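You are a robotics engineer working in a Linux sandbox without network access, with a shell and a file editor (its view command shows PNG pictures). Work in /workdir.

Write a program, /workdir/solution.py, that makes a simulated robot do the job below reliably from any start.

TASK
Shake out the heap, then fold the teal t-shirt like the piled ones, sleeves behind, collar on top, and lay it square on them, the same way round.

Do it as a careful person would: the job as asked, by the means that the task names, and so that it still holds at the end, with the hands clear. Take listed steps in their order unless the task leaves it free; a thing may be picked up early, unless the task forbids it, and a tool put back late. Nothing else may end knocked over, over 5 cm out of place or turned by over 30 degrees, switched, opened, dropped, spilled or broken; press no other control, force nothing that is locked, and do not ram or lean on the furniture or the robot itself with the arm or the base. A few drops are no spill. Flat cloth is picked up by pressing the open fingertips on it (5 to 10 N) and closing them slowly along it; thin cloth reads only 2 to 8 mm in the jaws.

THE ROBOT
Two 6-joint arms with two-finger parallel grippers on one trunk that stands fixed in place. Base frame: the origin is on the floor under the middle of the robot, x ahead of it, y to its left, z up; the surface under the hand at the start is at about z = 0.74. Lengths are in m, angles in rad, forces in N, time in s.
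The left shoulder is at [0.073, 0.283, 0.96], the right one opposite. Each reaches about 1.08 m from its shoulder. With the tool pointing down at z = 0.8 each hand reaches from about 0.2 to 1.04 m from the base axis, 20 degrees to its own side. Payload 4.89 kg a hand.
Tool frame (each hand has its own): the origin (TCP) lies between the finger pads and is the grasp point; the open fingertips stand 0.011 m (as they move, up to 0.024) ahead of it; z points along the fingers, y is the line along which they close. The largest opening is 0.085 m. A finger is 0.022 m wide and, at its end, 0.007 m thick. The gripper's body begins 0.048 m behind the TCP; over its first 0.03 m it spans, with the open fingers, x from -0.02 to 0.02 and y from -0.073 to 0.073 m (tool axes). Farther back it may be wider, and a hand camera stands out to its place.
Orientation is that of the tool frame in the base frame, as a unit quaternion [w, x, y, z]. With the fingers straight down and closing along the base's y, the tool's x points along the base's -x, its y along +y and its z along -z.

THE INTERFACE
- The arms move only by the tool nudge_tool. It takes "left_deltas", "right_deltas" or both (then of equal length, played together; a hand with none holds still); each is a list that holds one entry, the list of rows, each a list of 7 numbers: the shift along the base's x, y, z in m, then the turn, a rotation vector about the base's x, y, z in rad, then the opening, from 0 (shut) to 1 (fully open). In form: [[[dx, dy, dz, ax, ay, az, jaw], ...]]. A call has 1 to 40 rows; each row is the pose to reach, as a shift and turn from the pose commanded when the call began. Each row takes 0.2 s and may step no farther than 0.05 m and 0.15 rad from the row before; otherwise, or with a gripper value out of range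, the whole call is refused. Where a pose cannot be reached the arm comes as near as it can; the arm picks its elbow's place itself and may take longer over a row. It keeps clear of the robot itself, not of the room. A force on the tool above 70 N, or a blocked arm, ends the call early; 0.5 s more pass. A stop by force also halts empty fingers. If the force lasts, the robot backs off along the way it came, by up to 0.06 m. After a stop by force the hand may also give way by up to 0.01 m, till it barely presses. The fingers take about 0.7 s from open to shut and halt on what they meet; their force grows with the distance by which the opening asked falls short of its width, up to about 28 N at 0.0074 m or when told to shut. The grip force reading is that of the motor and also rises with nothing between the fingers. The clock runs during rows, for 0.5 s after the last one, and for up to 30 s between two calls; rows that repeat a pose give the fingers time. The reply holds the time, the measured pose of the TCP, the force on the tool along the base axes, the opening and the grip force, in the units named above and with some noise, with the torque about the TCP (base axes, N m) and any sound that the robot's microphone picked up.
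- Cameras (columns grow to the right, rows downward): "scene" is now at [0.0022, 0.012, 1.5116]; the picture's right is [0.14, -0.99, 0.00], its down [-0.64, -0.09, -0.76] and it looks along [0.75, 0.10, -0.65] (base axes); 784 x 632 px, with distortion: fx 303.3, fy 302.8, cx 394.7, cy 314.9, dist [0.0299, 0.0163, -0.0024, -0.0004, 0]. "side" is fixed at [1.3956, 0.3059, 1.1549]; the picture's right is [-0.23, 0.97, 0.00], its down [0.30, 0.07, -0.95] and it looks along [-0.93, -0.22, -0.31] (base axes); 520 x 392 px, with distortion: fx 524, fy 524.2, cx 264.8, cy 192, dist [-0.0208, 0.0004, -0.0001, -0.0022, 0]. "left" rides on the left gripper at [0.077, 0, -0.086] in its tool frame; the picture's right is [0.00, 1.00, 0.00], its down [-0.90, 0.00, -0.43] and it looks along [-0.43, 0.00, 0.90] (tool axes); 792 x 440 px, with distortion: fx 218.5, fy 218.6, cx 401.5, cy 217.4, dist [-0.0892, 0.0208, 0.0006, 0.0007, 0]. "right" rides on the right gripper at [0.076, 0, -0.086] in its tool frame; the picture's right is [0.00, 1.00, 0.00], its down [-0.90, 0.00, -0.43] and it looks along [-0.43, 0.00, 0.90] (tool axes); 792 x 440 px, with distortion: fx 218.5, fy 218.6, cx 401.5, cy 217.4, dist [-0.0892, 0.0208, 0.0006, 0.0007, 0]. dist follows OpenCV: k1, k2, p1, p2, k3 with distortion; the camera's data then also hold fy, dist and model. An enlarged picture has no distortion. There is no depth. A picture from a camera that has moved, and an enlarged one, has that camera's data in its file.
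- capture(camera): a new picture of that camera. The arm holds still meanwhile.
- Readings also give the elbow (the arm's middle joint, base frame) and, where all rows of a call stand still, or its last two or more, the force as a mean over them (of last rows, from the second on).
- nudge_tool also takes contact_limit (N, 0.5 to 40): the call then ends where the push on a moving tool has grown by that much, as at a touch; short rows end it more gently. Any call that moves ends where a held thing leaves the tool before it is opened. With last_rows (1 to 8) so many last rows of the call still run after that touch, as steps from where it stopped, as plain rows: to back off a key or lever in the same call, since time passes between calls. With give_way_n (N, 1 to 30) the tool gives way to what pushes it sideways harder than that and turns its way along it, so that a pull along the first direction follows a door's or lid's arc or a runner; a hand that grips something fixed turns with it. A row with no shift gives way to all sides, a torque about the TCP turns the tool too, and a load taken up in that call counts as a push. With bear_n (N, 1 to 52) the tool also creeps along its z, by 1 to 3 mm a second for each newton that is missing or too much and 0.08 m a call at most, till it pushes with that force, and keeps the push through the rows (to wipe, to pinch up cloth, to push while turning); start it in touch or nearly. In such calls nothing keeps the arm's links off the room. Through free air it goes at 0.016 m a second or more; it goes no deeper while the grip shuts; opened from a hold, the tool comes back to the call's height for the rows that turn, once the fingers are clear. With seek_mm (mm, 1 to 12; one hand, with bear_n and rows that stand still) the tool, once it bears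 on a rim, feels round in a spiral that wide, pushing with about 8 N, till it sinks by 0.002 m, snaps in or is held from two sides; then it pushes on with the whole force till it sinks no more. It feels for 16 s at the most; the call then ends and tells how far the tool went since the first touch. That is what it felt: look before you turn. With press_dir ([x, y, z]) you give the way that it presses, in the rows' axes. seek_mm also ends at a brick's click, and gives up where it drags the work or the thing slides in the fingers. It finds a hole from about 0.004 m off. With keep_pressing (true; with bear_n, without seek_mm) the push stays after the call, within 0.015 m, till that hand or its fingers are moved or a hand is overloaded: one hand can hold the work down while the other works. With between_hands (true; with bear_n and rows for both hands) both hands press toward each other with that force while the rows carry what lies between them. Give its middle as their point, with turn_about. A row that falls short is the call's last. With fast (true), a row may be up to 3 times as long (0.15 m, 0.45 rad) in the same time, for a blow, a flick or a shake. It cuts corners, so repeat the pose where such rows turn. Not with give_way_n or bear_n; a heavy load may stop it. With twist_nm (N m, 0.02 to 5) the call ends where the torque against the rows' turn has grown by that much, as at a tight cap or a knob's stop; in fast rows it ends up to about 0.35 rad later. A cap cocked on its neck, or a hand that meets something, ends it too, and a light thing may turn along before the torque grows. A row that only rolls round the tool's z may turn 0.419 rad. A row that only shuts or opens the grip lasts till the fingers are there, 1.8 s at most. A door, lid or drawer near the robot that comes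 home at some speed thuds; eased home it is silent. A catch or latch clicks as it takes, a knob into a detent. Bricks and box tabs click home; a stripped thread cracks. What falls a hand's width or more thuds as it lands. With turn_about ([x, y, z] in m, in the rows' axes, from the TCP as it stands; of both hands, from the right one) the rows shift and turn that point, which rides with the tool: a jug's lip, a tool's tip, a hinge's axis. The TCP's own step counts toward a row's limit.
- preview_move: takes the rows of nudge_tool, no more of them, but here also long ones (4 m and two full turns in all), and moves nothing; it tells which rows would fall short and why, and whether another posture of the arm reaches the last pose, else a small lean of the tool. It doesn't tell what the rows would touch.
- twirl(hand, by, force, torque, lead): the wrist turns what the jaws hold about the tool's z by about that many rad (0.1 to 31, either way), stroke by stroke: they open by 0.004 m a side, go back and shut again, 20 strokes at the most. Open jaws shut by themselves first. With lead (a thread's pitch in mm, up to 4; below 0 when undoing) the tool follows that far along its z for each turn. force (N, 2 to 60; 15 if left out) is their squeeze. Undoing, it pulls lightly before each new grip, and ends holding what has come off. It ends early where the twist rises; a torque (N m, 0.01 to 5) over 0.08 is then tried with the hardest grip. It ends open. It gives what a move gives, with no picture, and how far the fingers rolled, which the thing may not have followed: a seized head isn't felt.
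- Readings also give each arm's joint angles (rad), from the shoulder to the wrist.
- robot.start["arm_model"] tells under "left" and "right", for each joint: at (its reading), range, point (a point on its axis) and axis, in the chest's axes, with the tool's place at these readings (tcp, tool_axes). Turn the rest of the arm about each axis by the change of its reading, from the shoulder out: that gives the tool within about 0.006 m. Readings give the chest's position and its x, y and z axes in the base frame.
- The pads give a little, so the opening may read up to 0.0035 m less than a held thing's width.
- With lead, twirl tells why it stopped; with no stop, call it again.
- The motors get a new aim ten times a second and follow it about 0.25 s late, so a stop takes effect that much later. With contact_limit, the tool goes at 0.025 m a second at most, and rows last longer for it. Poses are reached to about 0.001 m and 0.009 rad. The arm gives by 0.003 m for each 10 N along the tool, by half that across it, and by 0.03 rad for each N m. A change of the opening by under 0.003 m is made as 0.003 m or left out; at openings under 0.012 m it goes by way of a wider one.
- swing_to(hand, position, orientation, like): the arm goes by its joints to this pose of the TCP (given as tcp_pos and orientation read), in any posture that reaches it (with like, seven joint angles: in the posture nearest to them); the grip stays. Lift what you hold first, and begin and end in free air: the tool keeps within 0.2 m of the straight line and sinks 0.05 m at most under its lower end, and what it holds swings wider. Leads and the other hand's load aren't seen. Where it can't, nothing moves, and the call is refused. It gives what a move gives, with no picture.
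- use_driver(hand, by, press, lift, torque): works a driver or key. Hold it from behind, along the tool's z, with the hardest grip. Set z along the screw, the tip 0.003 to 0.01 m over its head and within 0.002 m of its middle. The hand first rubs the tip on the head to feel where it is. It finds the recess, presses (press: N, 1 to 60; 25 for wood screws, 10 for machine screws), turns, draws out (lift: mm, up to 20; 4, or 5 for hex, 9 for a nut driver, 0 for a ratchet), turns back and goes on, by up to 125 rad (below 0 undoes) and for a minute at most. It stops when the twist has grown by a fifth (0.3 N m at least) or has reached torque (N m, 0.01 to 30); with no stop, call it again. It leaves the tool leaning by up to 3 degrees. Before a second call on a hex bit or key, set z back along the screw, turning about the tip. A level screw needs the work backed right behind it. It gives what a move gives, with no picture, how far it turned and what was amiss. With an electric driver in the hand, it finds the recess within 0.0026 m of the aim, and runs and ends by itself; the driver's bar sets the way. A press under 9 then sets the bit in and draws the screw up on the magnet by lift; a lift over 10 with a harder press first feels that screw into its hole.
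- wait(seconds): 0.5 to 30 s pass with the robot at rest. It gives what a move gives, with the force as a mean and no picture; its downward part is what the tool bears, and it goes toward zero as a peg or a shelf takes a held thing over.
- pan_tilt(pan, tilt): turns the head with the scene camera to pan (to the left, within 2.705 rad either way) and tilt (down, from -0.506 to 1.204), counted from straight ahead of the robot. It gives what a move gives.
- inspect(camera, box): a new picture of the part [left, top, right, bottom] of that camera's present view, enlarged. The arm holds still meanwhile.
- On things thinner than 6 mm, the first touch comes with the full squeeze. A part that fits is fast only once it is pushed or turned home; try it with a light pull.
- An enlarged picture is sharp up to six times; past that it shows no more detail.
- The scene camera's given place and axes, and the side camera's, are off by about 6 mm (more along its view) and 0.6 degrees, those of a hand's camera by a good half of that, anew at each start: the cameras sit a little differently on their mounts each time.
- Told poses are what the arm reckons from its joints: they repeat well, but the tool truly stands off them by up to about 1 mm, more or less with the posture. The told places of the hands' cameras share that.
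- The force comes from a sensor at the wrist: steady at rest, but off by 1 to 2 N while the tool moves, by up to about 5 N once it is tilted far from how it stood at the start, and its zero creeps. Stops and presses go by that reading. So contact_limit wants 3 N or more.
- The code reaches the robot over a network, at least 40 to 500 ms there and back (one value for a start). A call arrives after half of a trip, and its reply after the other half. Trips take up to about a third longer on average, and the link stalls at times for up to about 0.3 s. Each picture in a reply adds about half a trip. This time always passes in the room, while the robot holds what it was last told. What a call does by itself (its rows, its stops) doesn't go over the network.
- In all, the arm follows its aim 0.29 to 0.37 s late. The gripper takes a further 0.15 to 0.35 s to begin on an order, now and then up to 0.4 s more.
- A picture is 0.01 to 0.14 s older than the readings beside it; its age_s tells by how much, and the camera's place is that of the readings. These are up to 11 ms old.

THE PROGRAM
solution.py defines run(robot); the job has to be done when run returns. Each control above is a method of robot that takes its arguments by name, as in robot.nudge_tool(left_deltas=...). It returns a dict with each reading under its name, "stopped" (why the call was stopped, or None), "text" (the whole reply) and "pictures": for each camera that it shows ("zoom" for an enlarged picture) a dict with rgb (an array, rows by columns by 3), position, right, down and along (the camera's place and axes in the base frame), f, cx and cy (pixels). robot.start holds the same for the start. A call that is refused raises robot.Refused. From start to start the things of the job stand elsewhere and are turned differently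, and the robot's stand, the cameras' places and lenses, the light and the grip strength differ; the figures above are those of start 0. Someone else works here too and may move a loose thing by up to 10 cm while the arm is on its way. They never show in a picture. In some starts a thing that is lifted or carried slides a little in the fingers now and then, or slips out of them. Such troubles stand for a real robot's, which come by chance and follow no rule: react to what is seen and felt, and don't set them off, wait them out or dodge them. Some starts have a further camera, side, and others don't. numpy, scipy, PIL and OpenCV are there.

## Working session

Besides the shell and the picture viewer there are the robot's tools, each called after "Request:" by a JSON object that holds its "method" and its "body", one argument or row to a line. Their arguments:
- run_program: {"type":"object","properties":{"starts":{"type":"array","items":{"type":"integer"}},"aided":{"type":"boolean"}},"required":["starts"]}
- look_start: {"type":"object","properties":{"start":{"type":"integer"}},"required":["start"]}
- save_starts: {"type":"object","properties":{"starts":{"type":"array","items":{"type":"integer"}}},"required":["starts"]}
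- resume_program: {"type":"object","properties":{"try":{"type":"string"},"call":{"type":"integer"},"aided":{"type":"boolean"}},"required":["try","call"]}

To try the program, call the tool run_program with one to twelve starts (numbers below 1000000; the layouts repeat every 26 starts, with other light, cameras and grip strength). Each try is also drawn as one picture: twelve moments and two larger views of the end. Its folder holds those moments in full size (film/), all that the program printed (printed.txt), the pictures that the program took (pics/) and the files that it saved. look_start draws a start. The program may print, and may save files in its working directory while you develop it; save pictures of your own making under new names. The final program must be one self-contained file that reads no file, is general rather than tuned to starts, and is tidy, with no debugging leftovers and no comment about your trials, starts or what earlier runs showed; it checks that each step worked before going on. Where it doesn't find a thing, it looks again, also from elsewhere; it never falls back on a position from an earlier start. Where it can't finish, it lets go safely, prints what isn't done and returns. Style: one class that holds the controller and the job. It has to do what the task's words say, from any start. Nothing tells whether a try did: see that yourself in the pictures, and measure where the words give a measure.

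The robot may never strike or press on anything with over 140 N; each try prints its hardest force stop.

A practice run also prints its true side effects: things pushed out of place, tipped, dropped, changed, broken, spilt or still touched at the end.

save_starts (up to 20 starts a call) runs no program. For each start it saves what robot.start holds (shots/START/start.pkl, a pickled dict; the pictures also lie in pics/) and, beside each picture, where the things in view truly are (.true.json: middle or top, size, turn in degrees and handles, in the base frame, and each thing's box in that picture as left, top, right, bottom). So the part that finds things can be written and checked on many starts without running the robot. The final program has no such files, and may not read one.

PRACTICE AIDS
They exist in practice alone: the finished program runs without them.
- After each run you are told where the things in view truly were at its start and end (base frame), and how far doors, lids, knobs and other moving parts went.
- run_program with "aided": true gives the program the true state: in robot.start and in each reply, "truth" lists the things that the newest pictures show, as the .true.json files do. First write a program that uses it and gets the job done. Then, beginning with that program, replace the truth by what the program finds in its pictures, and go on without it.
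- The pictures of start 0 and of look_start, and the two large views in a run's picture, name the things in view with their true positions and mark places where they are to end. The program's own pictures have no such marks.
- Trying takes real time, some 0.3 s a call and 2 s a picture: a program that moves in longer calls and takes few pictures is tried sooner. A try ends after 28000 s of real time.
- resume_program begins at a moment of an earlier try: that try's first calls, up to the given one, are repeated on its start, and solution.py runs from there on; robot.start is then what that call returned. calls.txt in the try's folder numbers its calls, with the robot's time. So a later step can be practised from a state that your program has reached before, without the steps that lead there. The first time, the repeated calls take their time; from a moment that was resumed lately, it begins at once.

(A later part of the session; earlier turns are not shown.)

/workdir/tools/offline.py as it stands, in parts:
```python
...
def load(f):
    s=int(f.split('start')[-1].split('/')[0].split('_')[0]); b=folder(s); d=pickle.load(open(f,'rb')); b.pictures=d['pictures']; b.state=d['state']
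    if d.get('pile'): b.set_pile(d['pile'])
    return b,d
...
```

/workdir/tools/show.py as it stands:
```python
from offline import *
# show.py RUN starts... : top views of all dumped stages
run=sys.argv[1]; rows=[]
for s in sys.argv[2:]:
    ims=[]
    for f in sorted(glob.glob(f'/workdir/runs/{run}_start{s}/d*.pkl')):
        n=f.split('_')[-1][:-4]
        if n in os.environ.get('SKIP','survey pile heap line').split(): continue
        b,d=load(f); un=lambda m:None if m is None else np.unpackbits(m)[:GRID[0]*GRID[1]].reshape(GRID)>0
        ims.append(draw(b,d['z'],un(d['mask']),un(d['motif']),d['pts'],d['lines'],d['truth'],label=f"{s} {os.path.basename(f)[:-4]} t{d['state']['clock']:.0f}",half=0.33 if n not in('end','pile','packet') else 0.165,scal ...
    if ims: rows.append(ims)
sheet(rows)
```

View /workdir/start0/pics/000_scene.png

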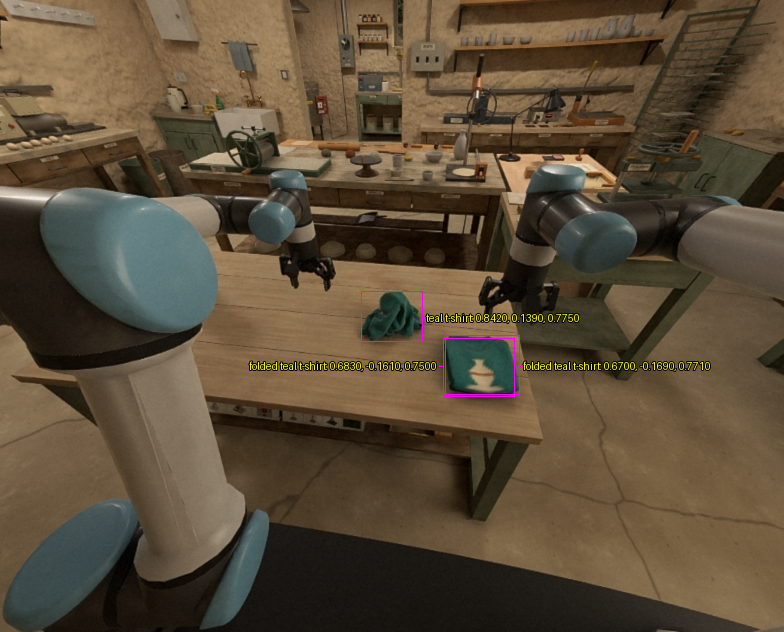

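```bash
cd /workdir/tools; python3 t_pack.py '../runs/012_*/d*_end.pkl'; grep -h "^end \|^STACK" ../runs/012_*/log.txt; cat offline.py; python3 - <<'E'
import pickle,glob
d=pickle.load(open(sorted(glob.glob('/workdir/runs/012_start137/d*_end.pkl'))[0],'rb'))
for t in d['truth']: print(t)
E
```

```text
012_1067/d11_end fold [[-109, -93], [-106, 103]] open [[103, -117], [119, 105]] W [197, 222] L 228 hem [[108, 54], [64, -99]] slv [[59, 1], [66, 0]] neck [122, -10] top 35
012_1067/d19_end fold [[-105, -91], [-105, 88]] open [[112, -116], [111, 103]] W [178, 218] L 216 hem [[93, 33], [118, -35]] slv [[64, 25], [82, -18]] neck [128, -15] top 37
012_108/d09_end fold [[-103, -94], [-115, 93]] open [[116, -86], [149, 80]] W [187, 166] L 263 hem [[87, 81], [86, -43]] slv [[68, 38], [59, 10]] neck [128, 38] top 40
012_137/d10_end fold [[-110, -98], [-114, 101]] open [[110, -102], [100, 114]] W [199, 216] L 223 hem [[106, 88], [98, -54]] slv [[48, 48], [35, -13]] neck [120, 10] top 36
012_2008/d10_end fold [[-114, -90], [-105, 100]] open [[98, -126], [113, 103]] W [189, 229] L 227 hem [[121, 60], [98, -110]] slv [[68, 17], [50, -37]] neck [124, 4] top 35
012_2008/d18_end fold [[-115, -92], [-106, 113]] open [[111, -105], [108, 121]] W [205, 226] L 226 hem [[114, 90], [98, -26]] slv [[54, -12], [76, 10]] neck [121, -16] top 38
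012_257/d16_end fold [[-117, -89], [-101, 106]] open [[124, -111], [110, 123]] W [195, 234] L 241 hem [[119, 94], [98, -76]] slv [[93, -7], [73, -12]] neck [135, -23] top 34
012_393/d11_end fold [[-110, -97], [-102, 102]] open [[124, -113], [131, 79]] W [199, 192] L 241 hem [[84, 50], [97, -78]] slv [[47, 2], [71, -35]] neck [120, -47] top 39
012_52038/d09_end fold [[-100, -115], [-104, 104]] open [[97, -130], [113, 87]] W [219, 217] L 217 hem [[104, 28], [104, -114]] slv [[62, -19], [39, -1]] neck [127, 8] top 36
012_7809/d12_end fold [[-121, -85], [-113, 96]] open [[65, -106], [114, 92]] W [181, 198] L 235 hem [[88, 16], [45, -53]] slv [[50, 11], [32, -20]] neck [99, 8] top 45
012_89/d17_end fold [[-115, -87], [-99, 96]] open [[97, -121], [126, 90]] W [182, 211] L 241 hem [[118, 36], [106, -85]] slv [[67, -1], [63, -35]] neck [129, 2] top 41
(632, 1896, 3)
STACK span 0.126 gap 0.018
end {'shift': [0.009, -0.003], 'jut': [[0.005, 0.001], [-0.004, 0.004]], 'sticking_out': 0.01, 'print_aside': 0.008}
STACK span 0.105 gap 0.015
end {'shift': [0.014, -0.003], 'jut': [[0.009, -0.001], [-0.009, 0.002]], 'sticking_out': 0.01, 'print_aside': -0.009}
STACK span 0.108 gap 0.03
end {'shift': [0.018, 0.005], 'jut': [[0.022, 0.003], [-0.008, -0.009]], 'sticking_out': 0.018, 'print_aside': 0.01}
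STACK span 0.108 gap 0.03
end {'shift': [0.005, 0.005], 'jut': [[0.011, 0.005], [-0.003, -0.001]], 'sticking_out': 0.011, 'print_aside': -0.001}
STACK span 0.127 gap 0.018
end {'shift': [0.004, -0.004], 'jut': [[0.014, -0.002], [-0.005, 0.011]], 'sticking_out': 0.013, 'print_aside': 0.008}
STACK span 0.104 gap 0.041
end {'shift': [0.004, -0.0], 'jut': [[0.007, 0.018], [-0.007, -0.003]], 'sticking_out': 0.013, 'print_aside': -0.009}
STACK span 0.108 gap 0.045
end {'shift': [0.013, -0.003], 'jut': [[0.015, 0.018], [-0.007, 0.006]], 'sticking_out': 0.013, 'print_aside': -0.007}
STACK span 0.108 gap 0.075
end {'shift': [0.015, -0.005], 'jut': [[0.015, 0.0], [-0.004, 0.008]], 'sticking_out': 0.008, 'print_aside': -0.007}
STACK span 0.108 gap 0.03
end {'shift': [-0.001, -0.004], 'jut': [[0.015, 0.001], [-0.007, 0.023]], 'sticking_out': 0.016, 'print_aside': 0.009}
STACK span 0.126 gap 0.018
end {'shift': [-0.001, -0.002], 'jut': [[0.003, 0.001], [0.006, 0.003]], 'sticking_out': 0.016, 'print_aside': 0.005}
STACK span 0.127 gap 0.018
end {'shift': [0.008, -0.003], 'jut': [[0.022, 0.006], [-0.008, 0.008]], 'sticking_out': 0.015, 'print_aside': 0.003}
import sys,pickle,glob,time,os; sys.path.insert(0,'/workdir/dev')
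from core import *
np.set_printoptions(precision=3,suppress=True,linewidth=200,legacy='1.25')
L=pickle.load(open('/workdir/dev/layouts.pkl','rb'))
class R:
    class Refused(Exception): pass
def folder(s,cls=ShirtFolder):
    r=R(); r.start=pickle.load(open(f'/workdir/shots/{s%26}/start.pkl','rb')); b=cls(r); l=L[s%26]
    loc=b.cells@l['axes'].T; b.table=np.minimum(loc-l['limits'][:,0],l['limits'][:,1]-loc).min(-1); b.clutter=np.zeros(GRID,bool); b.clutter[-1,-1]=True
    b.set_pile(dict(middle=l['pile'],turn=l['yaw']+np.pi/2,width=0.21,length=0.235,z=0.773,top=0.781)); return b
def load(f):
    s=int(f.split('start')[-1].split('/')[0].split('_')[0]); b=folder(s); d=pickle.load(open(f,'rb')); b.pictures=d['pictures']; b.state=d['state']
    if d.get('pile'): b.set_pile(d['pile'])
    return b,d
def mosaic(b,z):
    im=np.zeros((*GRID,3),np.uint8); best=np.full(GRID,9.)
    for c,p in b.pictures.items():
        col,seen=b.from_above(p,z); d=norm(b.cells-p['position'][:2])+(c=='scene'); take=seen&(d<best); im[take]=col[take].clip(0,255); best[take]=d[take]
    return (255*(im/255.)**0.8).astype(np.uint8)
def draw(b,z,mask=None,motif=None,pts=(),lines=(),truth=None,centre=None,half=0.36,scale=1.0,label=''):
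    im=mosaic(b,z)
    if centre is None: centre=b.cells[mask].mean(0) if mask is not None else b.pile['middle'] if b.pile else np.array([0.65,0])
    n=int(2*half/CELL*scale); c=b.to_cell(centre)
    M=np.array([[-scale,0,n/2+scale*c[1]],[0,-scale,n/2+scale*c[0]]]); im=cv2.warpAffine(im,M,(n,n),flags=cv2.INTER_CUBIC)
    px=lambda p:np.round(b.to_cell(np.array(p))[...,::-1]@M[:,:2].T+M[:,2]).astype(np.int32)
    for m,col in((mask,(255,255,0)),(motif,(255,0,255))):
        if m is not None:
            for o in cv2.findContours(m.astype(np.uint8),cv2.RETR_LIST,cv2.CHAIN_APPROX_NONE)[0]: cv2.polylines(im,[px(o[:,0,::-1]*CELL+ORIGIN)],True,col,1)
    for l in lines: cv2.polylines(im,[px(l)],True,(255,60,60),1)
    for t in truth or []:
        if t['name']=='teal t-shirt':
            for p,col in zip(t['own_corners']+[t['neck']],[(255,0,0),(255,120,0),(0,0,255),(0,160,255),(255,255,255)]): cv2.circle(im,tuple(px(p)),3,col,-1)
    for p in pts: cv2.drawMarker(im,tuple(px(p)),(0,255,0),cv2.MARKER_CROSS,10,2)
    cv2.putText(im,label,(3,13),0,.45,(255,255,255),1); return im
def sheet(rows,name='a',width=1900):
    z=np.zeros_like(rows[0][0]); per=min(max(map(len,rows)),width//z.shape[1])
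    rows=[r[i:i+per] for r in rows for i in range(0,len(r),per)]
    out=np.vstack([np.hstack(r+[z]*(per-len(r))) for r in rows]); cv2.imwrite(f'/workdir/view/{name}.png',out[:,:,::-1]); print(out.shape)
{'name': 'teal t-shirt', 'centre': [0.539, -0.247, 0.794], 'corners': [[0.422, -0.161, 0.804], [0.443, -0.359, 0.796], [0.662, -0.344, 0.797], [0.634, -0.13, 0.786]], 'top_z': 0.817, 'own_corners': [[0.642, -0.155, 0.792], [0.646, -0.297, 0.786], [0.588, -0.2, 0.792], [0.58, -0.262, 0.794]], 'lies_open': 0.29, 'neck': [0.663, -0.232, 0.782]}
{'name': 'folded teal t-shirt', 'centre': [0.544, -0.252, 0.771], 'size': [0.215, 0.244, 0.021], 'yaw': -85.0, 'tilt': 0, 'foot_top_z': [0.761, 0.781]}
{'name': 'folded teal t-shirt', 'centre': [0.557, -0.244, 0.75], 'size': [0.215, 0.244, 0.021], 'yaw': -87.0, 'tilt': 0, 'foot_top_z': [0.738, 0.762]}
```

View /workdir/view/a.png

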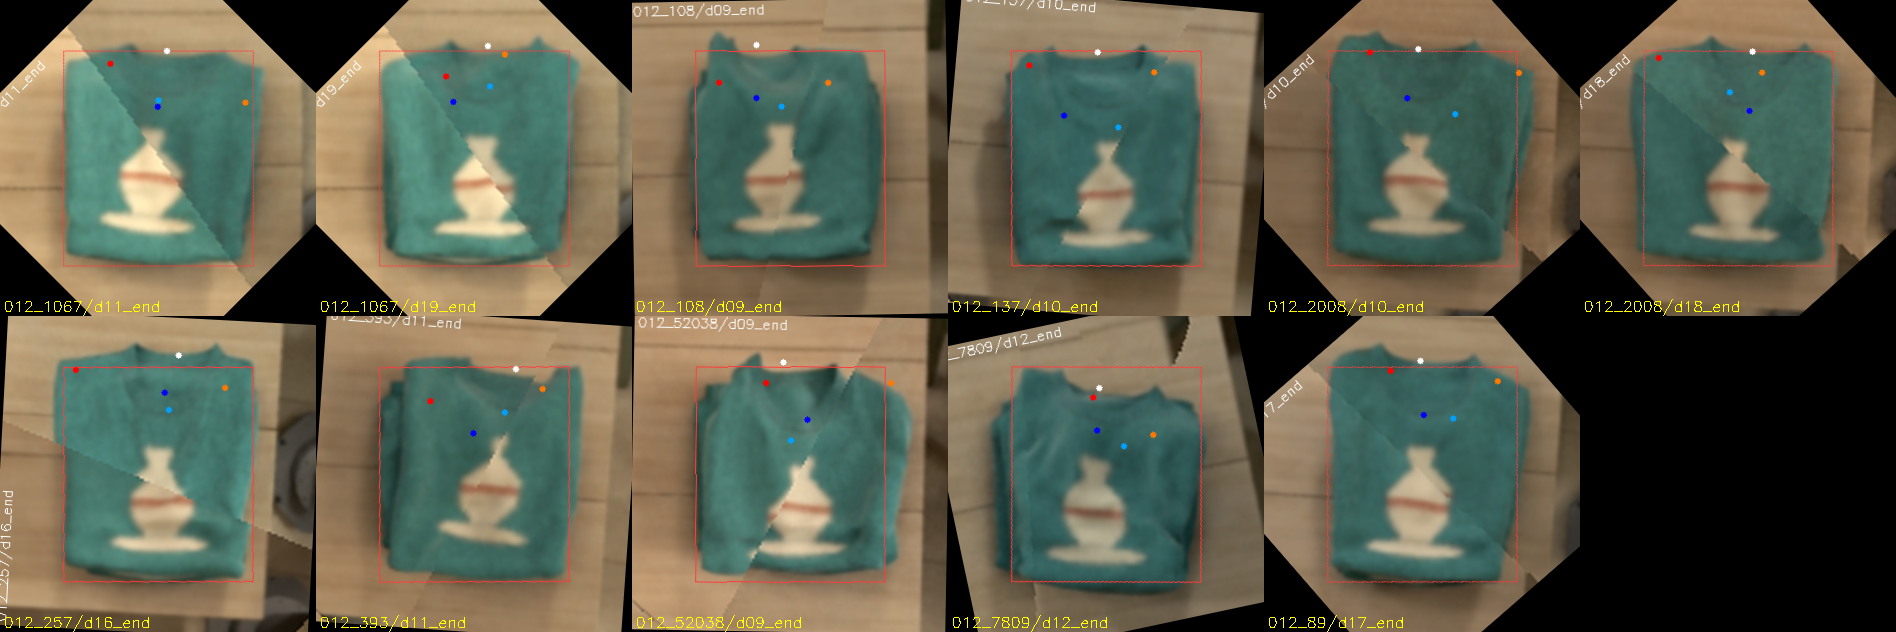

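```bash
cd /workdir/dev; grep -n -i "relay\|re-lay\|lay_again\|relaid" core_00*.py | head -20; grep -n -A32 "def stack" core_008.py; grep -n -A32 "def stack" core_007.py; cat ../tools/t_spread.py; cd ../tools; python3 t_spread.py 008 012
```

```text
1162:    def stack(self, strip, plan):
1163-        """Folds the strip in half onto the pile and checks how it lies; takes it off again if it cannot be put right."""
1164-        level = self.pile["top"] - self.table_z
1165-        for _ in range(3):
1166-            self.carry(*plan)
1167-            lie = self.on_pile(strip)
1168-            if lie is None:
1169-                break
1170-            shift, jut = lie
1171-            if np.abs(shift).max() < 0.022 and jut.max() < 0.026:
1172-                return True
1173-            middle = self.pile["middle"] + shift @ axes_at(self.pile["turn"])
1174-            plan = self.plan_half_fold(self.ideal_strip(middle, self.pile["turn"], TOP_HALF / 2, strip["widths"].mean() / 2),
1175-                                       level + 0.012, 0.02)
1176-            if not plan or (jut - np.array([shift, -shift]).clip(0)).max() > 0.02:
1177-                break
1178-        self.unfold(self.pinch_middle(self.pile["middle"], level + 0.012))
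1179-        return False
1180-
1181-    # ------------------------------------------------------------------- the job
1182-
1183-    def step(self):
1184-        """Looks at the shirt and does what it needs next; tells whether the job is done."""
1185-        shirt = self.locate()
1186-        if not shirt:
1187-            self.unfold(self.pinch_middle(self.pile["middle"], self.pile["top"] - self.table_z + 0.005))
1188-            return False
1189-        mask, motif = shirt
1190-        if self.grabs < 3:
1191-            self.unfold(self.grab_heap(mask), 0.4)
1192-            return False
1193-        strip = self.held_side and self.as_strip(mask, motif)
1194-        if strip:
1104:    def stack(self, strip, plan):
1105-        """Folds the strip in half onto the pile and checks how it lies; takes it off again if it cannot be put right."""
1106-        level = self.pile["top"] - self.table_z
1107-        for _ in range(3):
1108-            self.carry(*plan)
1109-            lie = self.on_pile(strip)
1110-            if lie is None:
1111-                break
1112-            shift, jut = lie
1113-            if np.abs(shift).max() < 0.022 and jut.max() < 0.026:
1114-                return True
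1115-            middle = self.pile["middle"] + shift @ axes_at(self.pile["turn"])
1116-            plan = self.plan_half_fold(self.ideal_strip(middle, self.pile["turn"], TOP_HALF / 2, strip["widths"].mean() / 2),
1117-                                       level + 0.012, 0.02)
1118-            if not plan or (jut - np.array([shift, -shift]).clip(0)).max() > 0.02:
1119-                break
1120-        self.unfold(self.pinch_middle(self.pile["middle"], level + 0.012))
1121-        return False
1122-
1123-    # ------------------------------------------------------------------- the job
1124-
1125-    def step(self):
1126-        """Looks at the shirt and does what it needs next; tells whether the job is done."""
1127-        shirt = self.locate()
1128-        if not shirt:
1129-            self.unfold(self.pinch_middle(self.pile["middle"], self.pile["top"] - self.table_z + 0.005))
1130-            return False
1131-        mask, motif = shirt
1132-        if self.grabs < 3:
1133-            self.unfold(self.grab_heap(mask), 0.4)
1134-            return False
1135-        strip = self.held_side and self.as_strip(mask, motif)
1136-        if strip:
import sys,glob,re,numpy as np
# t_spread.py RUNS : each spread with the grip widths and what came of it
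for run in sys.argv[1:]:
  for d in sorted(glob.glob(f'/workdir/runs/{run}_start*')):
    L=open(d+'/log.txt').read().split('\n'); prev=None; var=''
    for i,l in enumerate(L):
        if l.startswith('fit'): prev=l.split()[0]
        if l.startswith('VAR'): var=l
        if not l.startswith('SPREAD'): continue
        held=eval(l[l.index('{'):].replace('array','')); hem=min(held,key=lambda h:held[h][1])
        w=None; res=None
        for m in L[i+1:]:
            if 'bear_n' in m and w is None: w=dict(zip(('left','right'),map(float,re.findall(r' w([\d.]+)',m))))
            if 'trouble' in m: res='trouble'; break
            if 'truth fit' in m:
                t=re.search(r'open ([\d.]+) (\[\[.*?\]\])',m); c=np.array(eval(t[2])); res='open %s hem %.3f sleeves %.3f'%(t[1],np.linalg.norm(c[0]-c[1]),np.linalg.norm(c[2]-c[3])); break
        print(d.split('/')[-1].replace('start',''),prev,l.split()[1],'hem w',w and w[hem],'root w',w and w['left' if hem=='right' else 'right'],res,var)
008_0 fit-dg -sp hem w 0.0044 root w 0.0036 open 0.82 hem 0.271 sleeves 0.311 
008_0 fit-sp -spA hem w 0.0036 root w 0.0036 open 0.95 hem 0.316 sleeves 0.481 
008_10 fit-dg -sp hem w 0.0044 root w 0.0032 open 0.8 hem 0.238 sleeves 0.351 
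008_10 fit-sp -sp hem w 0.0041 root w 0.0036 open 0.79 hem 0.233 sleeves 0.313 
008_13 fit-dg -sp hem w 0.0032 root w 0.0027 open 0.88 hem 0.318 sleeves 0.364 
008_17 fit-dg -sp hem w 0.0035 root w 0.0029 open 0.7 hem 0.201 sleeves 0.283 
008_17 fit-dg -sp hem w 0.0032 root w 0.0035 open 0.76 hem 0.262 sleeves 0.313 
008_17 fit-sp -sp hem w 0.0035 root w 0.0061 open 0.76 hem 0.281 sleeves 0.276 
008_17 fit-sp -sp hem w 0.0032 root w 0.0035 open 0.78 hem 0.272 sleeves 0.272 
008_2 fit-dg -sp hem w 0.0029 root w 0.0021 open 0.89 hem 0.323 sleeves 0.386 
008_20 fit-dg -sp hem w 0.0036 root w 0.0023 open 0.82 hem 0.233 sleeves 0.393 
008_20 fit-sp -spA hem w 0.0021 root w 0.004 trouble 
008_23 fit-dg -sp hem w 0.0036 root w 0.0025 open 0.63 hem 0.292 sleeves 0.276 
008_35 fit-dg -sp hem w 0.0049 root w 0.0023 open 0.91 hem 0.321 sleeves 0.397 
008_35 fit-dg -spA hem w 0.0023 root w 0.0023 trouble 
008_35 fit-spA -spA hem w 0.0029 root w 0.002 trouble 
008_5 fit-dg -sp hem w 0.0036 root w 0.0024 open 0.72 hem 0.234 sleeves 0.283 
008_5 fit-sp -spA hem w 0.004 root w 0.0028 open 0.88 hem 0.339 sleeves 0.342 
008_6 fit-dg -sp hem w 0.0036 root w 0.0024 open 0.75 hem 0.289 sleeves 0.301 
008_6 fit-sp -sp hem w 0.0027 root w 0.0032 open 0.74 hem 0.272 sleeves 0.291 
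008_6 fit-sp -sp hem w 0.0036 root w 0.0044 open 0.71 hem 0.251 sleeves 0.270 
008_6 fit-dg -sp hem w 0.0044 root w 0.0024 None 
008_9 fit-dg -sp hem w 0.0044 root w 0.0036 open 0.86 hem 0.259 sleeves 0.395 
012_1067 fit-dg -sp hem w 0.0067 root w 0.0019 open 0.82 hem 0.246 sleeves 0.406 
012_1067 fit-dg -spA hem w 0.0041 root w 0.003 open 0.88 hem 0.260 sleeves 0.395 
012_1067 fit-spA -sp hem w 0.0037 root w 0.0044 open 0.95 hem 0.329 sleeves 0.431 
012_108 fit-dg -sp hem w 0.0033 root w 0.0024 open 0.91 hem 0.336 sleeves 0.389 
012_137 fit-dg -sp hem w 0.0044 root w 0.0024 open 0.91 hem 0.320 sleeves 0.380 
012_2008 fit-dg -sp hem w 0.0032 root w 0.0027 open 0.85 hem 0.296 sleeves 0.394 
012_2008 fit-sp -sp hem w 0.0036 root w 0.0027 open 0.85 hem 0.236 sleeves 0.433 
012_2008 fit-dg -spA hem w 0.0044 root w 0.0027 open 0.84 hem 0.314 sleeves 0.310 
012_257 fit-dg -spA hem w 0.0019 root w 0.0019 open 0.66 hem 0.305 sleeves 0.300 
012_257 fit-dg -sp hem w 0.0043 root w 0.0024 open 0.85 hem 0.270 sleeves 0.419 
012_26016 fit-dg -spA hem w 0.0067 root w 0.0024 open 0.65 hem 0.115 sleeves 0.326 
012_26016 fit-dg -spA hem w 0.0032 root w 0.0032 open 0.86 hem 0.275 sleeves 0.370 
012_3137 fit-dg -sp hem w 0.0043 root w 0.002 open 0.79 hem 0.260 sleeves 0.402 
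012_3137 fit-sp -sp hem w 0.0064 root w 0.0043 open 0.8 hem 0.258 sleeves 0.348 
012_3137 fit-dg -spA hem w 0.0084 root w 0.0023 open 0.74 hem 0.190 sleeves 0.343 
012_3137 fit-dg -spA hem w 0.002 root w 0.002 open 0.71 hem 0.275 sleeves 0.306 
012_393 fit-dg -sp hem w 0.0061 root w 0.0023 open 0.85 hem 0.259 sleeves 0.393 
012_52038 fit-dg -sp hem w 0.0036 root w 0.0024 open 0.87 hem 0.293 sleeves 0.364 
012_57 fit-dg -sp hem w 0.0036 root w 0.0029 open 0.74 hem 0.230 sleeves 0.399 
012_57 fit-sp -sp hem w 0.0051 root w 0.0044 open 0.76 hem 0.225 sleeves 0.388 
012_7809 fit-dg -spA hem w 0.004 root w 0.0032 open 0.86 hem 0.204 sleeves 0.470 
012_7809 fit-spA -sp hem w 0.0032 root w 0.0032 open 0.9 hem 0.317 sleeves 0.338 
012_89 fit-dg -sp hem w 0.0035 root w 0.0032 open 0.69 hem 0.272 sleeves 0.399 
012_89 fit-dg -sp hem w 0.0035 root w 0.0021 open 0.9 hem 0.316 sleeves 0.406 
```

```bash
cd /workdir/tools; SKIP="survey pile heap line end" python3 show.py 012 57 89 3137 257 26016
```

```text
(1856, 1856, 3)
```

View /workdir/view/a.png

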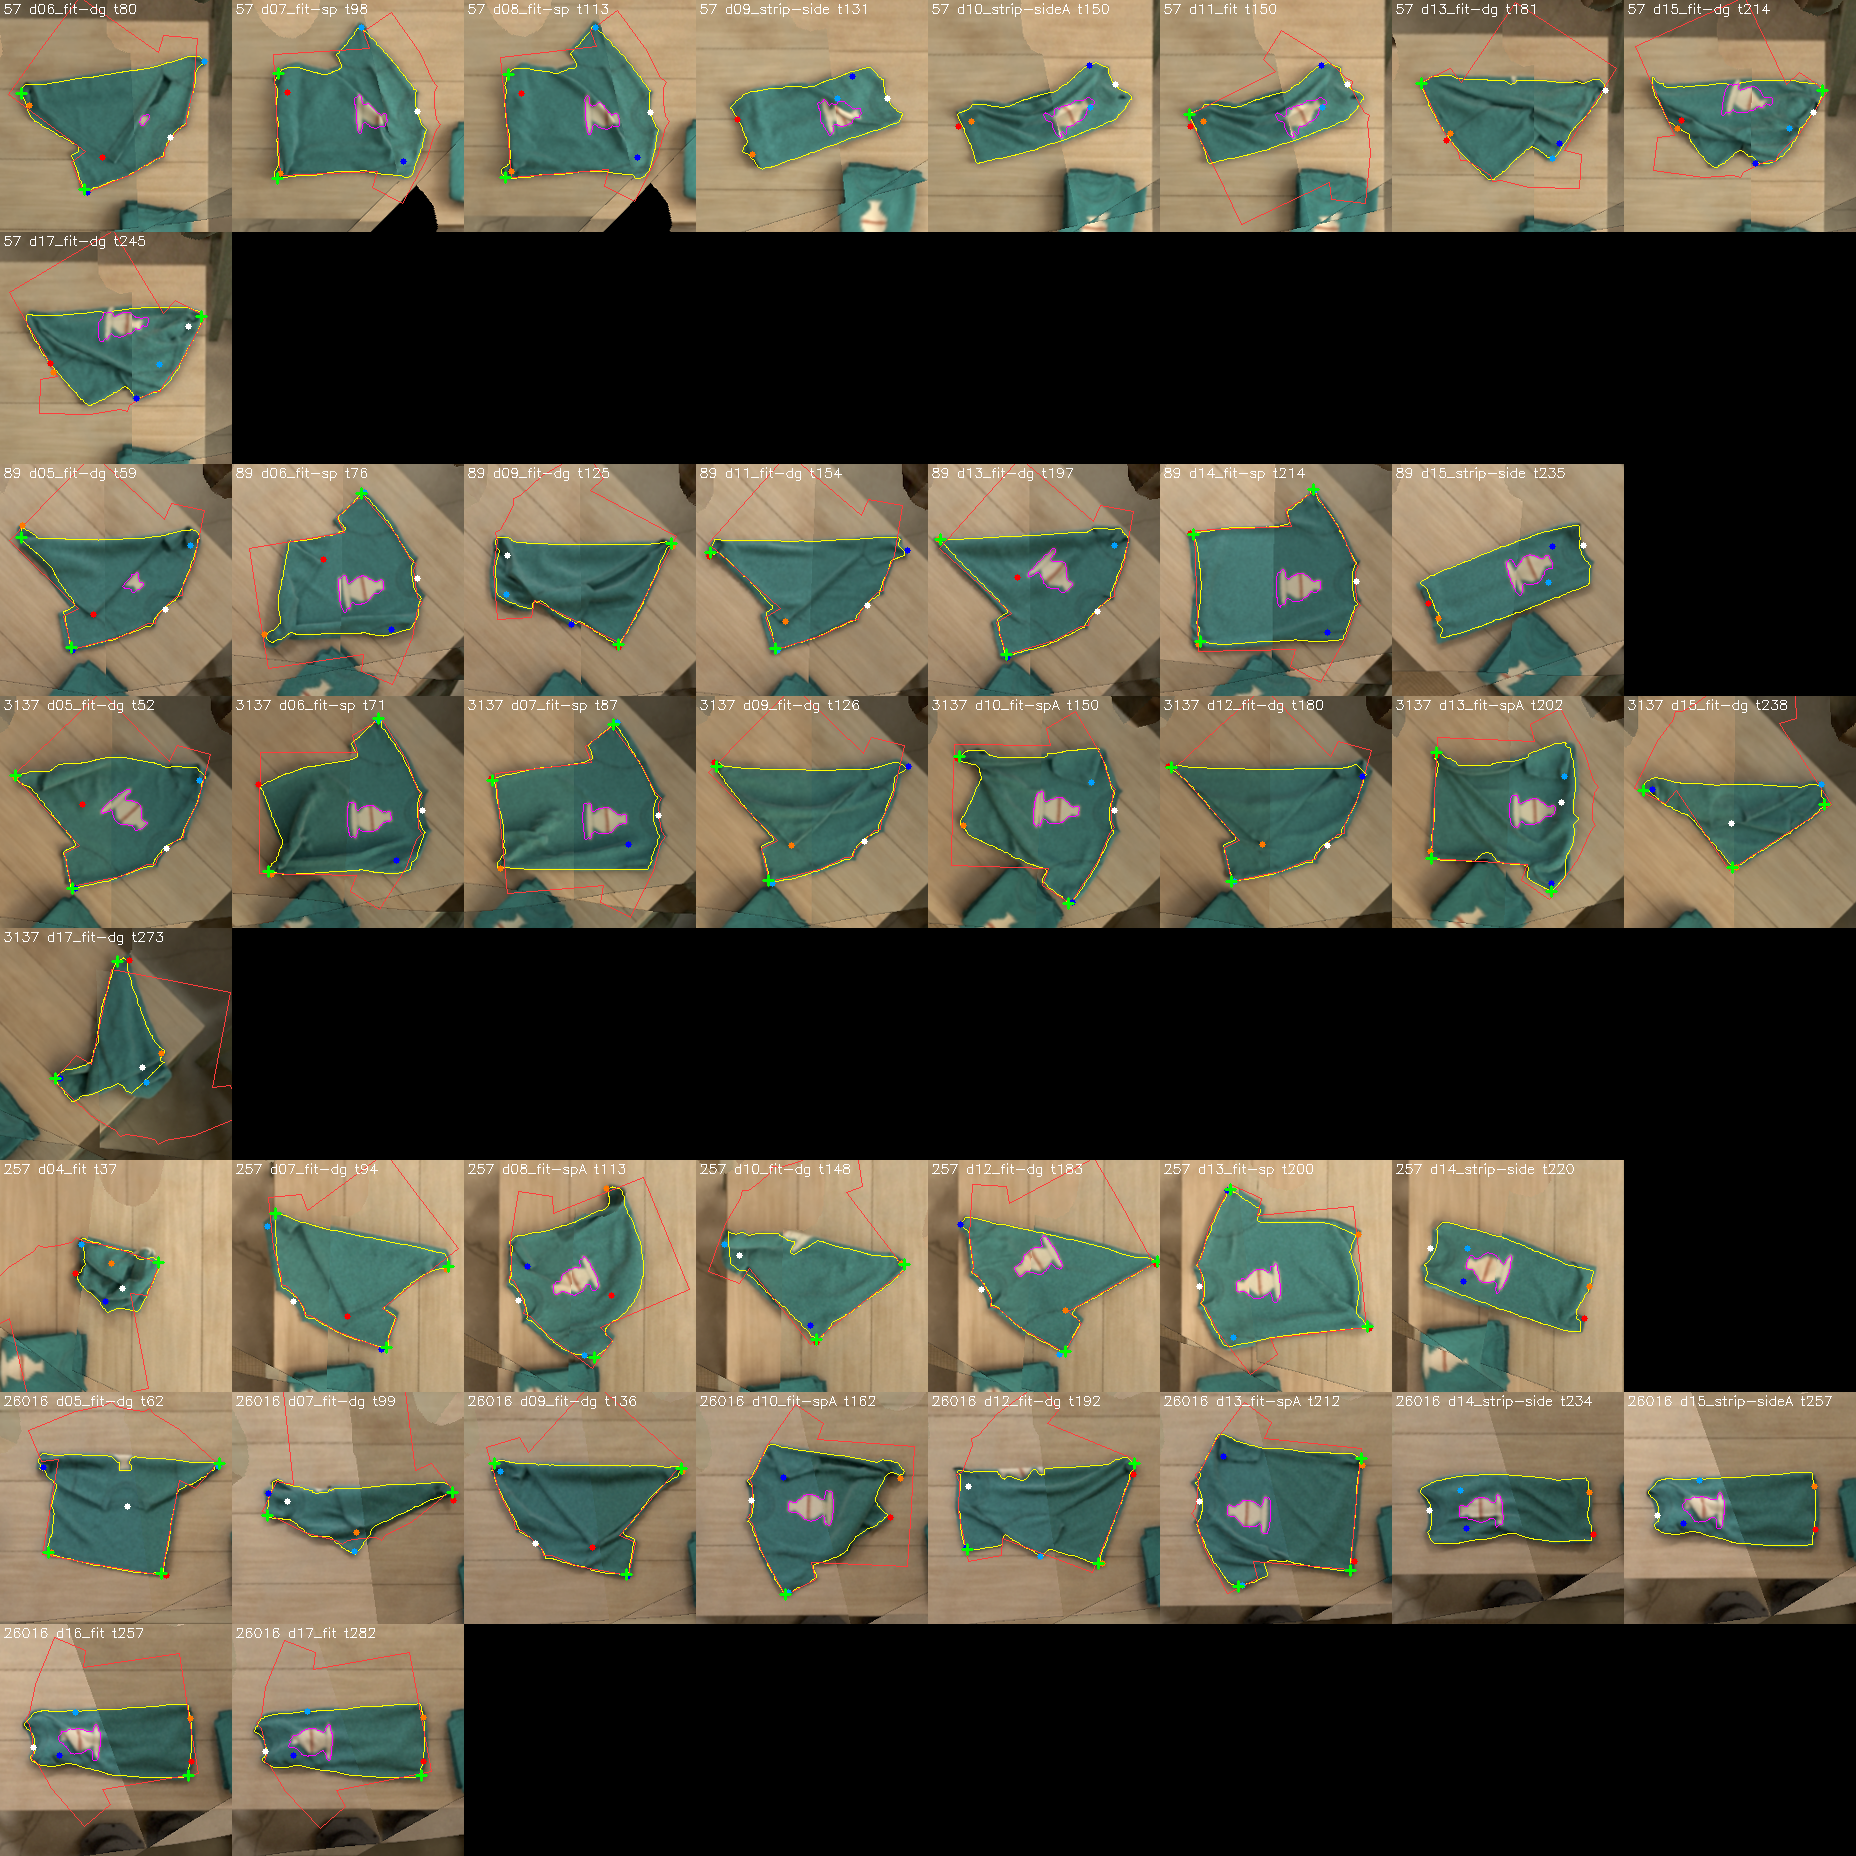

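```bash
cd /workdir/runs; for s in 1067 26016 108 137 89 3137; do echo == $s; grep -B7 -A4 "trouble" 012_start$s/log.txt | cut -c1-260 | grep -v truth; done | head -150
```

```text
== 1067
  [23] nudge n=6  cpu 0.0 real 17 t=35.3 l [0.598, 0.31, 1.14] w0.0851 F[0, 0, 0] | r [0.735, 0.069, 0.766] w0.03 F[0, 0, 2]
  [24] nudge n=8 {'bear_n': 7.0} cpu 0.0 real 39 t=38.3 l [0.598, 0.31, 1.14] w0.0851 F[1, 0, 0] | r [0.736, 0.07, 0.767] w0.0041 F[-1, -1, 6]
  [25] nudge n=24  cpu 0.1 real 88 t=44.0 l [0.608, 0.475, 1.14] w0.0851 F[0, 0, 0] | r [0.866, -0.285, 0.777] w0.0037 F[-1, 0, 1]
  [26] nudge n=3  cpu 0.0 real 16 t=45.5 l [0.711, 0.137, 1.139] w0.0851 F[0, -1, 0] | r [0.865, -0.286, 0.776] w0.0037 F[0, 0, 0]
  [29] nudge n=6  cpu 0.1 real 24 t=48.1 l [0.641, 0.134, 0.767] w0.0296 F[1, 0, 1] | r [0.865, -0.286, 0.777] w0.0037 F[-1, 1, 1]
  [30] nudge n=8 {'bear_n': 7.0} cpu 0.0 real 38 t=51.1 l [0.641, 0.134, 0.766] w0.0 F[0, 0, 7] | r [0.865, -0.286, 0.777] w0.0037 F[0, 1, 0]
 ('trouble', RuntimeError('the left hand holds no cloth'))
  [31] nudge n=7  cpu 0.0 real 27 t=53.2 l [0.641, 0.134, 0.938] w0.0596 F[0, 0, -1] | r [0.865, -0.285, 0.776] w0.0037 F[-1, 0, 1]
  [32] nudge n=7  cpu 0.0 real 22 t=55.4 l [0.641, 0.134, 0.937] w0.0596 F[0, 0, -1] | r [0.865, -0.285, 0.94] w0.0599 F[-1, 0, 0]
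  [33] swing n=0  cpu 0.0 real 10 t=57.6 l [0.56, 0.42, 1.089] w0.0596 F[1, 0, 0] | r [0.865, -0.285, 0.94] w0.0599 F[0, 0, 0]
  [34] swing n=0  cpu 0.0 real 3 t=59.5 l [0.56, 0.42, 1.089] w0.0596 F[0, 0, 0] | r [0.56, -0.42, 1.09] w0.0599 F[0, 0, 0]
== 26016
fit {'origin': [0.607, 0.432], 'axes': [[0.987, 0.158], [-0.158, 0.987]], 'explained': 0.392, 'outside': 0.0, 'open': 0.477, 'front': 1.0, 'print_aside': -0.03, 'clean': {'h-1': 0.772}}
  [115] nudge n=6  cpu 0.5 real 7 t=261.0 l [0.557, 0.415, 0.767] w0.0304 F[-2, -1, 5] | r [0.599, -0.311, 1.14] w0.0852 F[1, 0, 0]
  [116] nudge n=8 {'bear_n': 7.0} cpu 0.0 real 90 t=268.7 l [0.558, 0.415, 0.768] w0.0065 F[-2, -1, 7] | r [0.598, -0.311, 1.14] w0.0852 F[0, 0, 0]
  [117] nudge n=24  cpu 0.1 real 19 t=270.5 l [0.577, 0.24, 1.049] w0.0 F[-1, -1, 0] | r [0.599, -0.311, 1.14] w0.0852 F[0, 0, 0]
      ! stopped in row 4 (left hand): the held thing left the tool; the commanded pose is now the measured one
 ('trouble', RuntimeError('stopped in row 4 (left hand): the held thing left the tool; the commanded pose is now the measured one'))
  [118] nudge n=5  cpu 0.0 real 3 t=272.9 l [0.578, 0.24, 1.049] w0.0595 F[-2, -1, -1] | r [0.6, -0.31, 1.14] w0.0852 F[0, -1, 0]
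  [119] nudge n=5  cpu 0.0 real 4 t=275.2 l [0.578, 0.24, 1.049] w0.0595 F[-1, 0, -1] | r [0.6, -0.31, 1.14] w0.0595 F[0, 0, 1]
  [120] swing n=0  cpu 0.0 real 2 t=277.9 l [0.56, 0.42, 1.09] w0.0595 F[-1, 0, 0] | r [0.6, -0.31, 1.14] w0.0595 F[0, 0, 0]
  [121] swing n=0  cpu 0.0 real 1 t=279.4 l [0.56, 0.42, 1.09] w0.0595 F[-1, 0, -1] | r [0.56, -0.42, 1.09] w0.0595 F[0, 0, 0]
--
  [126] nudge n=6  cpu 0.7 real 15 t=286.7 l [0.599, 0.311, 1.14] w0.0852 F[-1, 0, 0] | r [0.687, 0.004, 0.768] w0.03 F[0, -1, 2]
  [127] nudge n=8 {'bear_n': 7.0} cpu 0.0 real 58 t=291.4 l [0.598, 0.311, 1.14] w0.0852 F[-1, 0, 0] | r [0.687, 0.004, 0.768] w0.0019 F[0, -1, 7]
  [128] nudge n=27  cpu 0.1 real 71 t=298.6 l [0.566, 0.634, 1.14] w0.0852 F[-1, -1, -1] | r [0.864, -0.165, 0.778] w0.0019 F[-1, 0, 0]
  [129] nudge n=4  cpu 0.0 real 21 t=301.1 l [0.641, 0.225, 1.139] w0.0852 F[-1, -1, 0] | r [0.864, -0.166, 0.778] w0.0019 F[0, 0, 0]
  [132] nudge n=5  cpu 0.1 real 17 t=303.7 l [0.598, 0.243, 0.768] w0.0304 F[-1, -1, 4] | r [0.864, -0.166, 0.778] w0.0019 F[0, 0, 0]
  [133] nudge n=8 {'bear_n': 7.0} cpu 0.0 real 36 t=306.7 l [0.598, 0.242, 0.768] w0.0 F[-2, -2, 6] | r [0.864, -0.166, 0.778] w0.0019 F[0, 0, 0]
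 ('trouble', RuntimeError('the left hand holds no cloth'))
  [134] nudge n=7  cpu 0.0 real 22 t=309.0 l [0.598, 0.243, 0.937] w0.06 F[-1, 0, -1] | r [0.864, -0.165, 0.778] w0.0019 F[0, 0, 0]
  [135] nudge n=7  cpu 0.0 real 17 t=312.1 l [0.598, 0.243, 0.937] w0.06 F[-1, -1, -1] | r [0.864, -0.165, 0.939] w0.06 F[0, 0, 0]
  [136] swing n=0  cpu 0.0 real 2 t=314.2 l [0.561, 0.421, 1.09] w0.06 F[-1, -1, -1] | r [0.864, -0.165, 0.938] w0.06 F[0, 1, 0]
  [137] swing n=0  cpu 0.0 real 2 t=316.4 l [0.561, 0.42, 1.09] w0.06 F[-1, -1, -1] | r [0.56, -0.42, 1.09] w0.06 F[0, 0, 0]
== 108
  [62] nudge n=6  cpu 0.0 real 40 t=122.9 l [0.517, -0.076, 0.94] w0.0343 F[0, 0, 1] | r [0.513, -0.226, 0.941] w0.0337 F[0, 0, 0]
  [63] nudge n=7  cpu 0.0 real 2 t=125.0 l [0.646, -0.028, 1.04] w0.0851 F[-1, 0, 0] | r [0.583, -0.28, 1.041] w0.0847 F[0, 0, -1]
end {'shift': [0.018, 0.005], 'jut': [[0.022, 0.003], [-0.008, -0.009]], 'sticking_out': 0.018, 'print_aside': 0.01}
  [68] nudge n=6  cpu 0.0 real 8 t=128.1 l [0.709, -0.157, 0.817] w0.0299 F[0, 0, 1] | r [0.609, -0.392, 1.14] w0.0847 F[1, 0, 0]
  [69] nudge n=8 {'bear_n': 7.0} cpu 0.0 real 31 t=130.4 l [0.709, -0.157, 0.808] w0.0 F[-1, -1, 6] | r [0.609, -0.392, 1.14] w0.0847 F[1, 1, 0]
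 ('trouble', RuntimeError('the left hand holds no cloth'))
  [70] nudge n=7  cpu 0.0 real 30 t=132.6 l [0.709, -0.157, 0.937] w0.0596 F[0, 0, 0] | r [0.609, -0.392, 1.14] w0.0847 F[0, 0, 0]
  [71] nudge n=5  cpu 0.0 real 5 t=135.0 l [0.709, -0.157, 0.937] w0.0596 F[0, 0, 0] | r [0.609, -0.392, 1.14] w0.0596 F[1, 0, 0]
  [72] swing n=0  cpu 0.0 real 2 t=137.3 l [0.56, 0.42, 1.09] w0.0596 F[0, 0, 0] | r [0.609, -0.392, 1.14] w0.0596 F[0, 0, 0]
  [73] swing n=0  cpu 0.0 real 1 t=138.5 l [0.56, 0.42, 1.09] w0.0596 F[0, 0, 0] | r [0.56, -0.42, 1.09] w0.0596 F[0, 0, 0]
== 137
  [71] nudge n=7  cpu 0.0 real 2 t=136.5 l [0.595, -0.135, 1.04] w0.0852 F[0, 0, 0] | r [0.484, -0.37, 1.04] w0.0852 F[0, 0, 0]
end {'shift': [0.005, 0.005], 'jut': [[0.011, 0.005], [-0.003, -0.001]], 'sticking_out': 0.011, 'print_aside': -0.001}
RESULT True
  [76] nudge n=5  cpu 0.0 real 8 t=138.8 l [0.634, -0.244, 0.816] w0.03 F[1, 0, 2] | r [0.607, -0.475, 1.141] w0.0852 F[0, 0, 0]
  [77] nudge n=8 {'bear_n': 7.0} cpu 0.0 real 68 t=142.7 l [0.634, -0.244, 0.809] w0.0 F[-1, 1, 7] | r [0.607, -0.475, 1.141] w0.0852 F[0, 0, 0]
 ('trouble', RuntimeError('the left hand holds no cloth'))
  [78] nudge n=7  cpu 0.0 real 36 t=145.1 l [0.634, -0.243, 0.937] w0.06 F[0, 0, 0] | r [0.607, -0.475, 1.141] w0.0852 F[0, 0, 0]
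  [79] nudge n=5  cpu 0.0 real 3 t=147.4 l [0.634, -0.243, 0.936] w0.06 F[0, -1, -1] | r [0.607, -0.475, 1.14] w0.0596 F[0, 0, 0]
  [80] swing n=0  cpu 0.0 real 3 t=149.8 l [0.559, 0.42, 1.09] w0.06 F[1, 0, 0] | r [0.607, -0.474, 1.14] w0.0596 F[0, 0, 0]
  [81] swing n=0  cpu 0.0 real 1 t=151.0 l [0.56, 0.42, 1.09] w0.06 F[1, -1, 0] | r [0.56, -0.42, 1.09] w0.0596 F[1, 0, 0]
== 89
  [134] nudge n=4  cpu 0.0 real 9 t=291.2 l [0.76, 0.179, 1.14] w0.0847 F[-1, 0, -1] | r [0.984, -0.211, 0.777] w0.0032 F[0, 0, 0]
  [137] nudge n=6  cpu 0.1 real 11 t=293.8 l [0.76, 0.18, 1.14] w0.0847 F[0, 0, -1] | r [0.974, -0.213, 0.911] w0.0766 F[0, 0, 0]
  [138] nudge n=6  cpu 0.0 real 5 t=296.0 l [0.858, 0.209, 0.768] w0.0297 F[-1, 0, 3] | r [0.599, -0.31, 1.141] w0.0851 F[0, -1, 0]
  [139] nudge n=8 {'bear_n': 7.0} cpu 0.0 real 49 t=303.6 l [0.858, 0.209, 0.768] w0.0063 F[0, -2, 7] | r [0.599, -0.31, 1.14] w0.0851 F[0, 0, 0]
  [140] nudge n=25  cpu 0.1 real 20 t=306.2 l [0.758, -0.217, 1.287] w0.0 F[-1, -3, 0] | r [0.608, -0.476, 1.14] w0.0851 F[0, 0, 0]
      ! stopped in row 9 (left hand): the held thing left the tool; the commanded pose is now the measured one
 ('trouble', RuntimeError('stopped in row 9 (left hand): the held thing left the tool; the commanded pose is now the measured one'))
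  [141] nudge n=6  cpu 0.0 real 5 t=308.9 l [0.758, -0.216, 1.287] w0.0595 F[-2, -1, 0] | r [0.608, -0.476, 1.14] w0.0851 F[0, 0, 0]
  [142] nudge n=5  cpu 0.0 real 3 t=311.3 l [0.758, -0.217, 1.287] w0.0595 F[-2, -1, 0] | r [0.608, -0.475, 1.14] w0.0592 F[0, 0, 0]
  [143] swing n=0  cpu 0.0 real 3 t=313.9 l [0.559, 0.42, 1.09] w0.0595 F[0, 0, -1] | r [0.608, -0.475, 1.14] w0.0592 F[0, -1, 0]
  [144] swing n=0  cpu 0.0 real 1 t=315.2 l [0.56, 0.42, 1.09] w0.0595 F[-1, 0, -1] | r [0.56, -0.42, 1.09] w0.0592 F[0, 0, 0]
== 3137
  [107] nudge n=5  cpu 0.0 real 2 t=237.8 l [0.829, 0.173, 1.138] w0.0853 F[1, -2, -2] | r [0.829, -0.174, 1.14] w0.0853 F[0, 1, 0]
fit-dg {'origin': [1.295, 0.112], 'axes': [[0.543, -0.84], [0.84, 0.543]], 'explained': 0.525, 'outside': 0.017, 'open': 0.383, 'front': 0.0, 'print_aside': 0.0, 'clean': {'s-1': 0.684, 'h1': 0.537, 'h-1': 1.0}}
  [111] nudge n=5  cpu 2.3 real 6 t=242.1 l [0.853, -0.002, 0.767] w0.0296 F[0, 0, 1] | r [0.598, -0.311, 1.141] w0.0853 F[-1, -1, 0]
  [112] nudge n=8 {'bear_n': 7.0} cpu 0.0 real 20 t=244.3 l [0.855, -0.003, 0.766] w0.0017 F[2, -2, 6] | r [0.598, -0.311, 1.14] w0.0853 F[-2, -1, -1]
  [113] nudge n=24  cpu 0.1 real 28 t=246.6 l [0.767, -0.2, 1.239] w0.0009 F[6, -4, 0] | r [0.607, -0.475, 1.14] w0.0853 F[-1, -1, 0]
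      ! stopped in row 7 (left hand): the held thing left the tool; the commanded pose is now the measured one
 ('trouble', RuntimeError('stopped in row 7 (left hand): the held thing left the tool; the commanded pose is now the measured one'))
  [114] nudge n=4  cpu 0.0 real 4 t=248.7 l [0.768, -0.2, 1.239] w0.0009 F[6, -4, 1] | r [0.607, -0.474, 1.144] w0.0597 F[-1, 0, -1]
  [115] nudge n=19  cpu 0.1 real 4 t=253.4 l [0.85, 0.331, 0.78] w0.0009 F[-1, -1, 0] | r [0.607, -0.475, 1.14] w0.0853 F[0, 0, -1]
  [116] nudge n=4  cpu 0.0 real 3 t=255.1 l [0.85, 0.331, 0.78] w0.0009 F[0, -1, 0] | r [0.772, -0.113, 1.14] w0.0853 F[-1, -1, 0]
```

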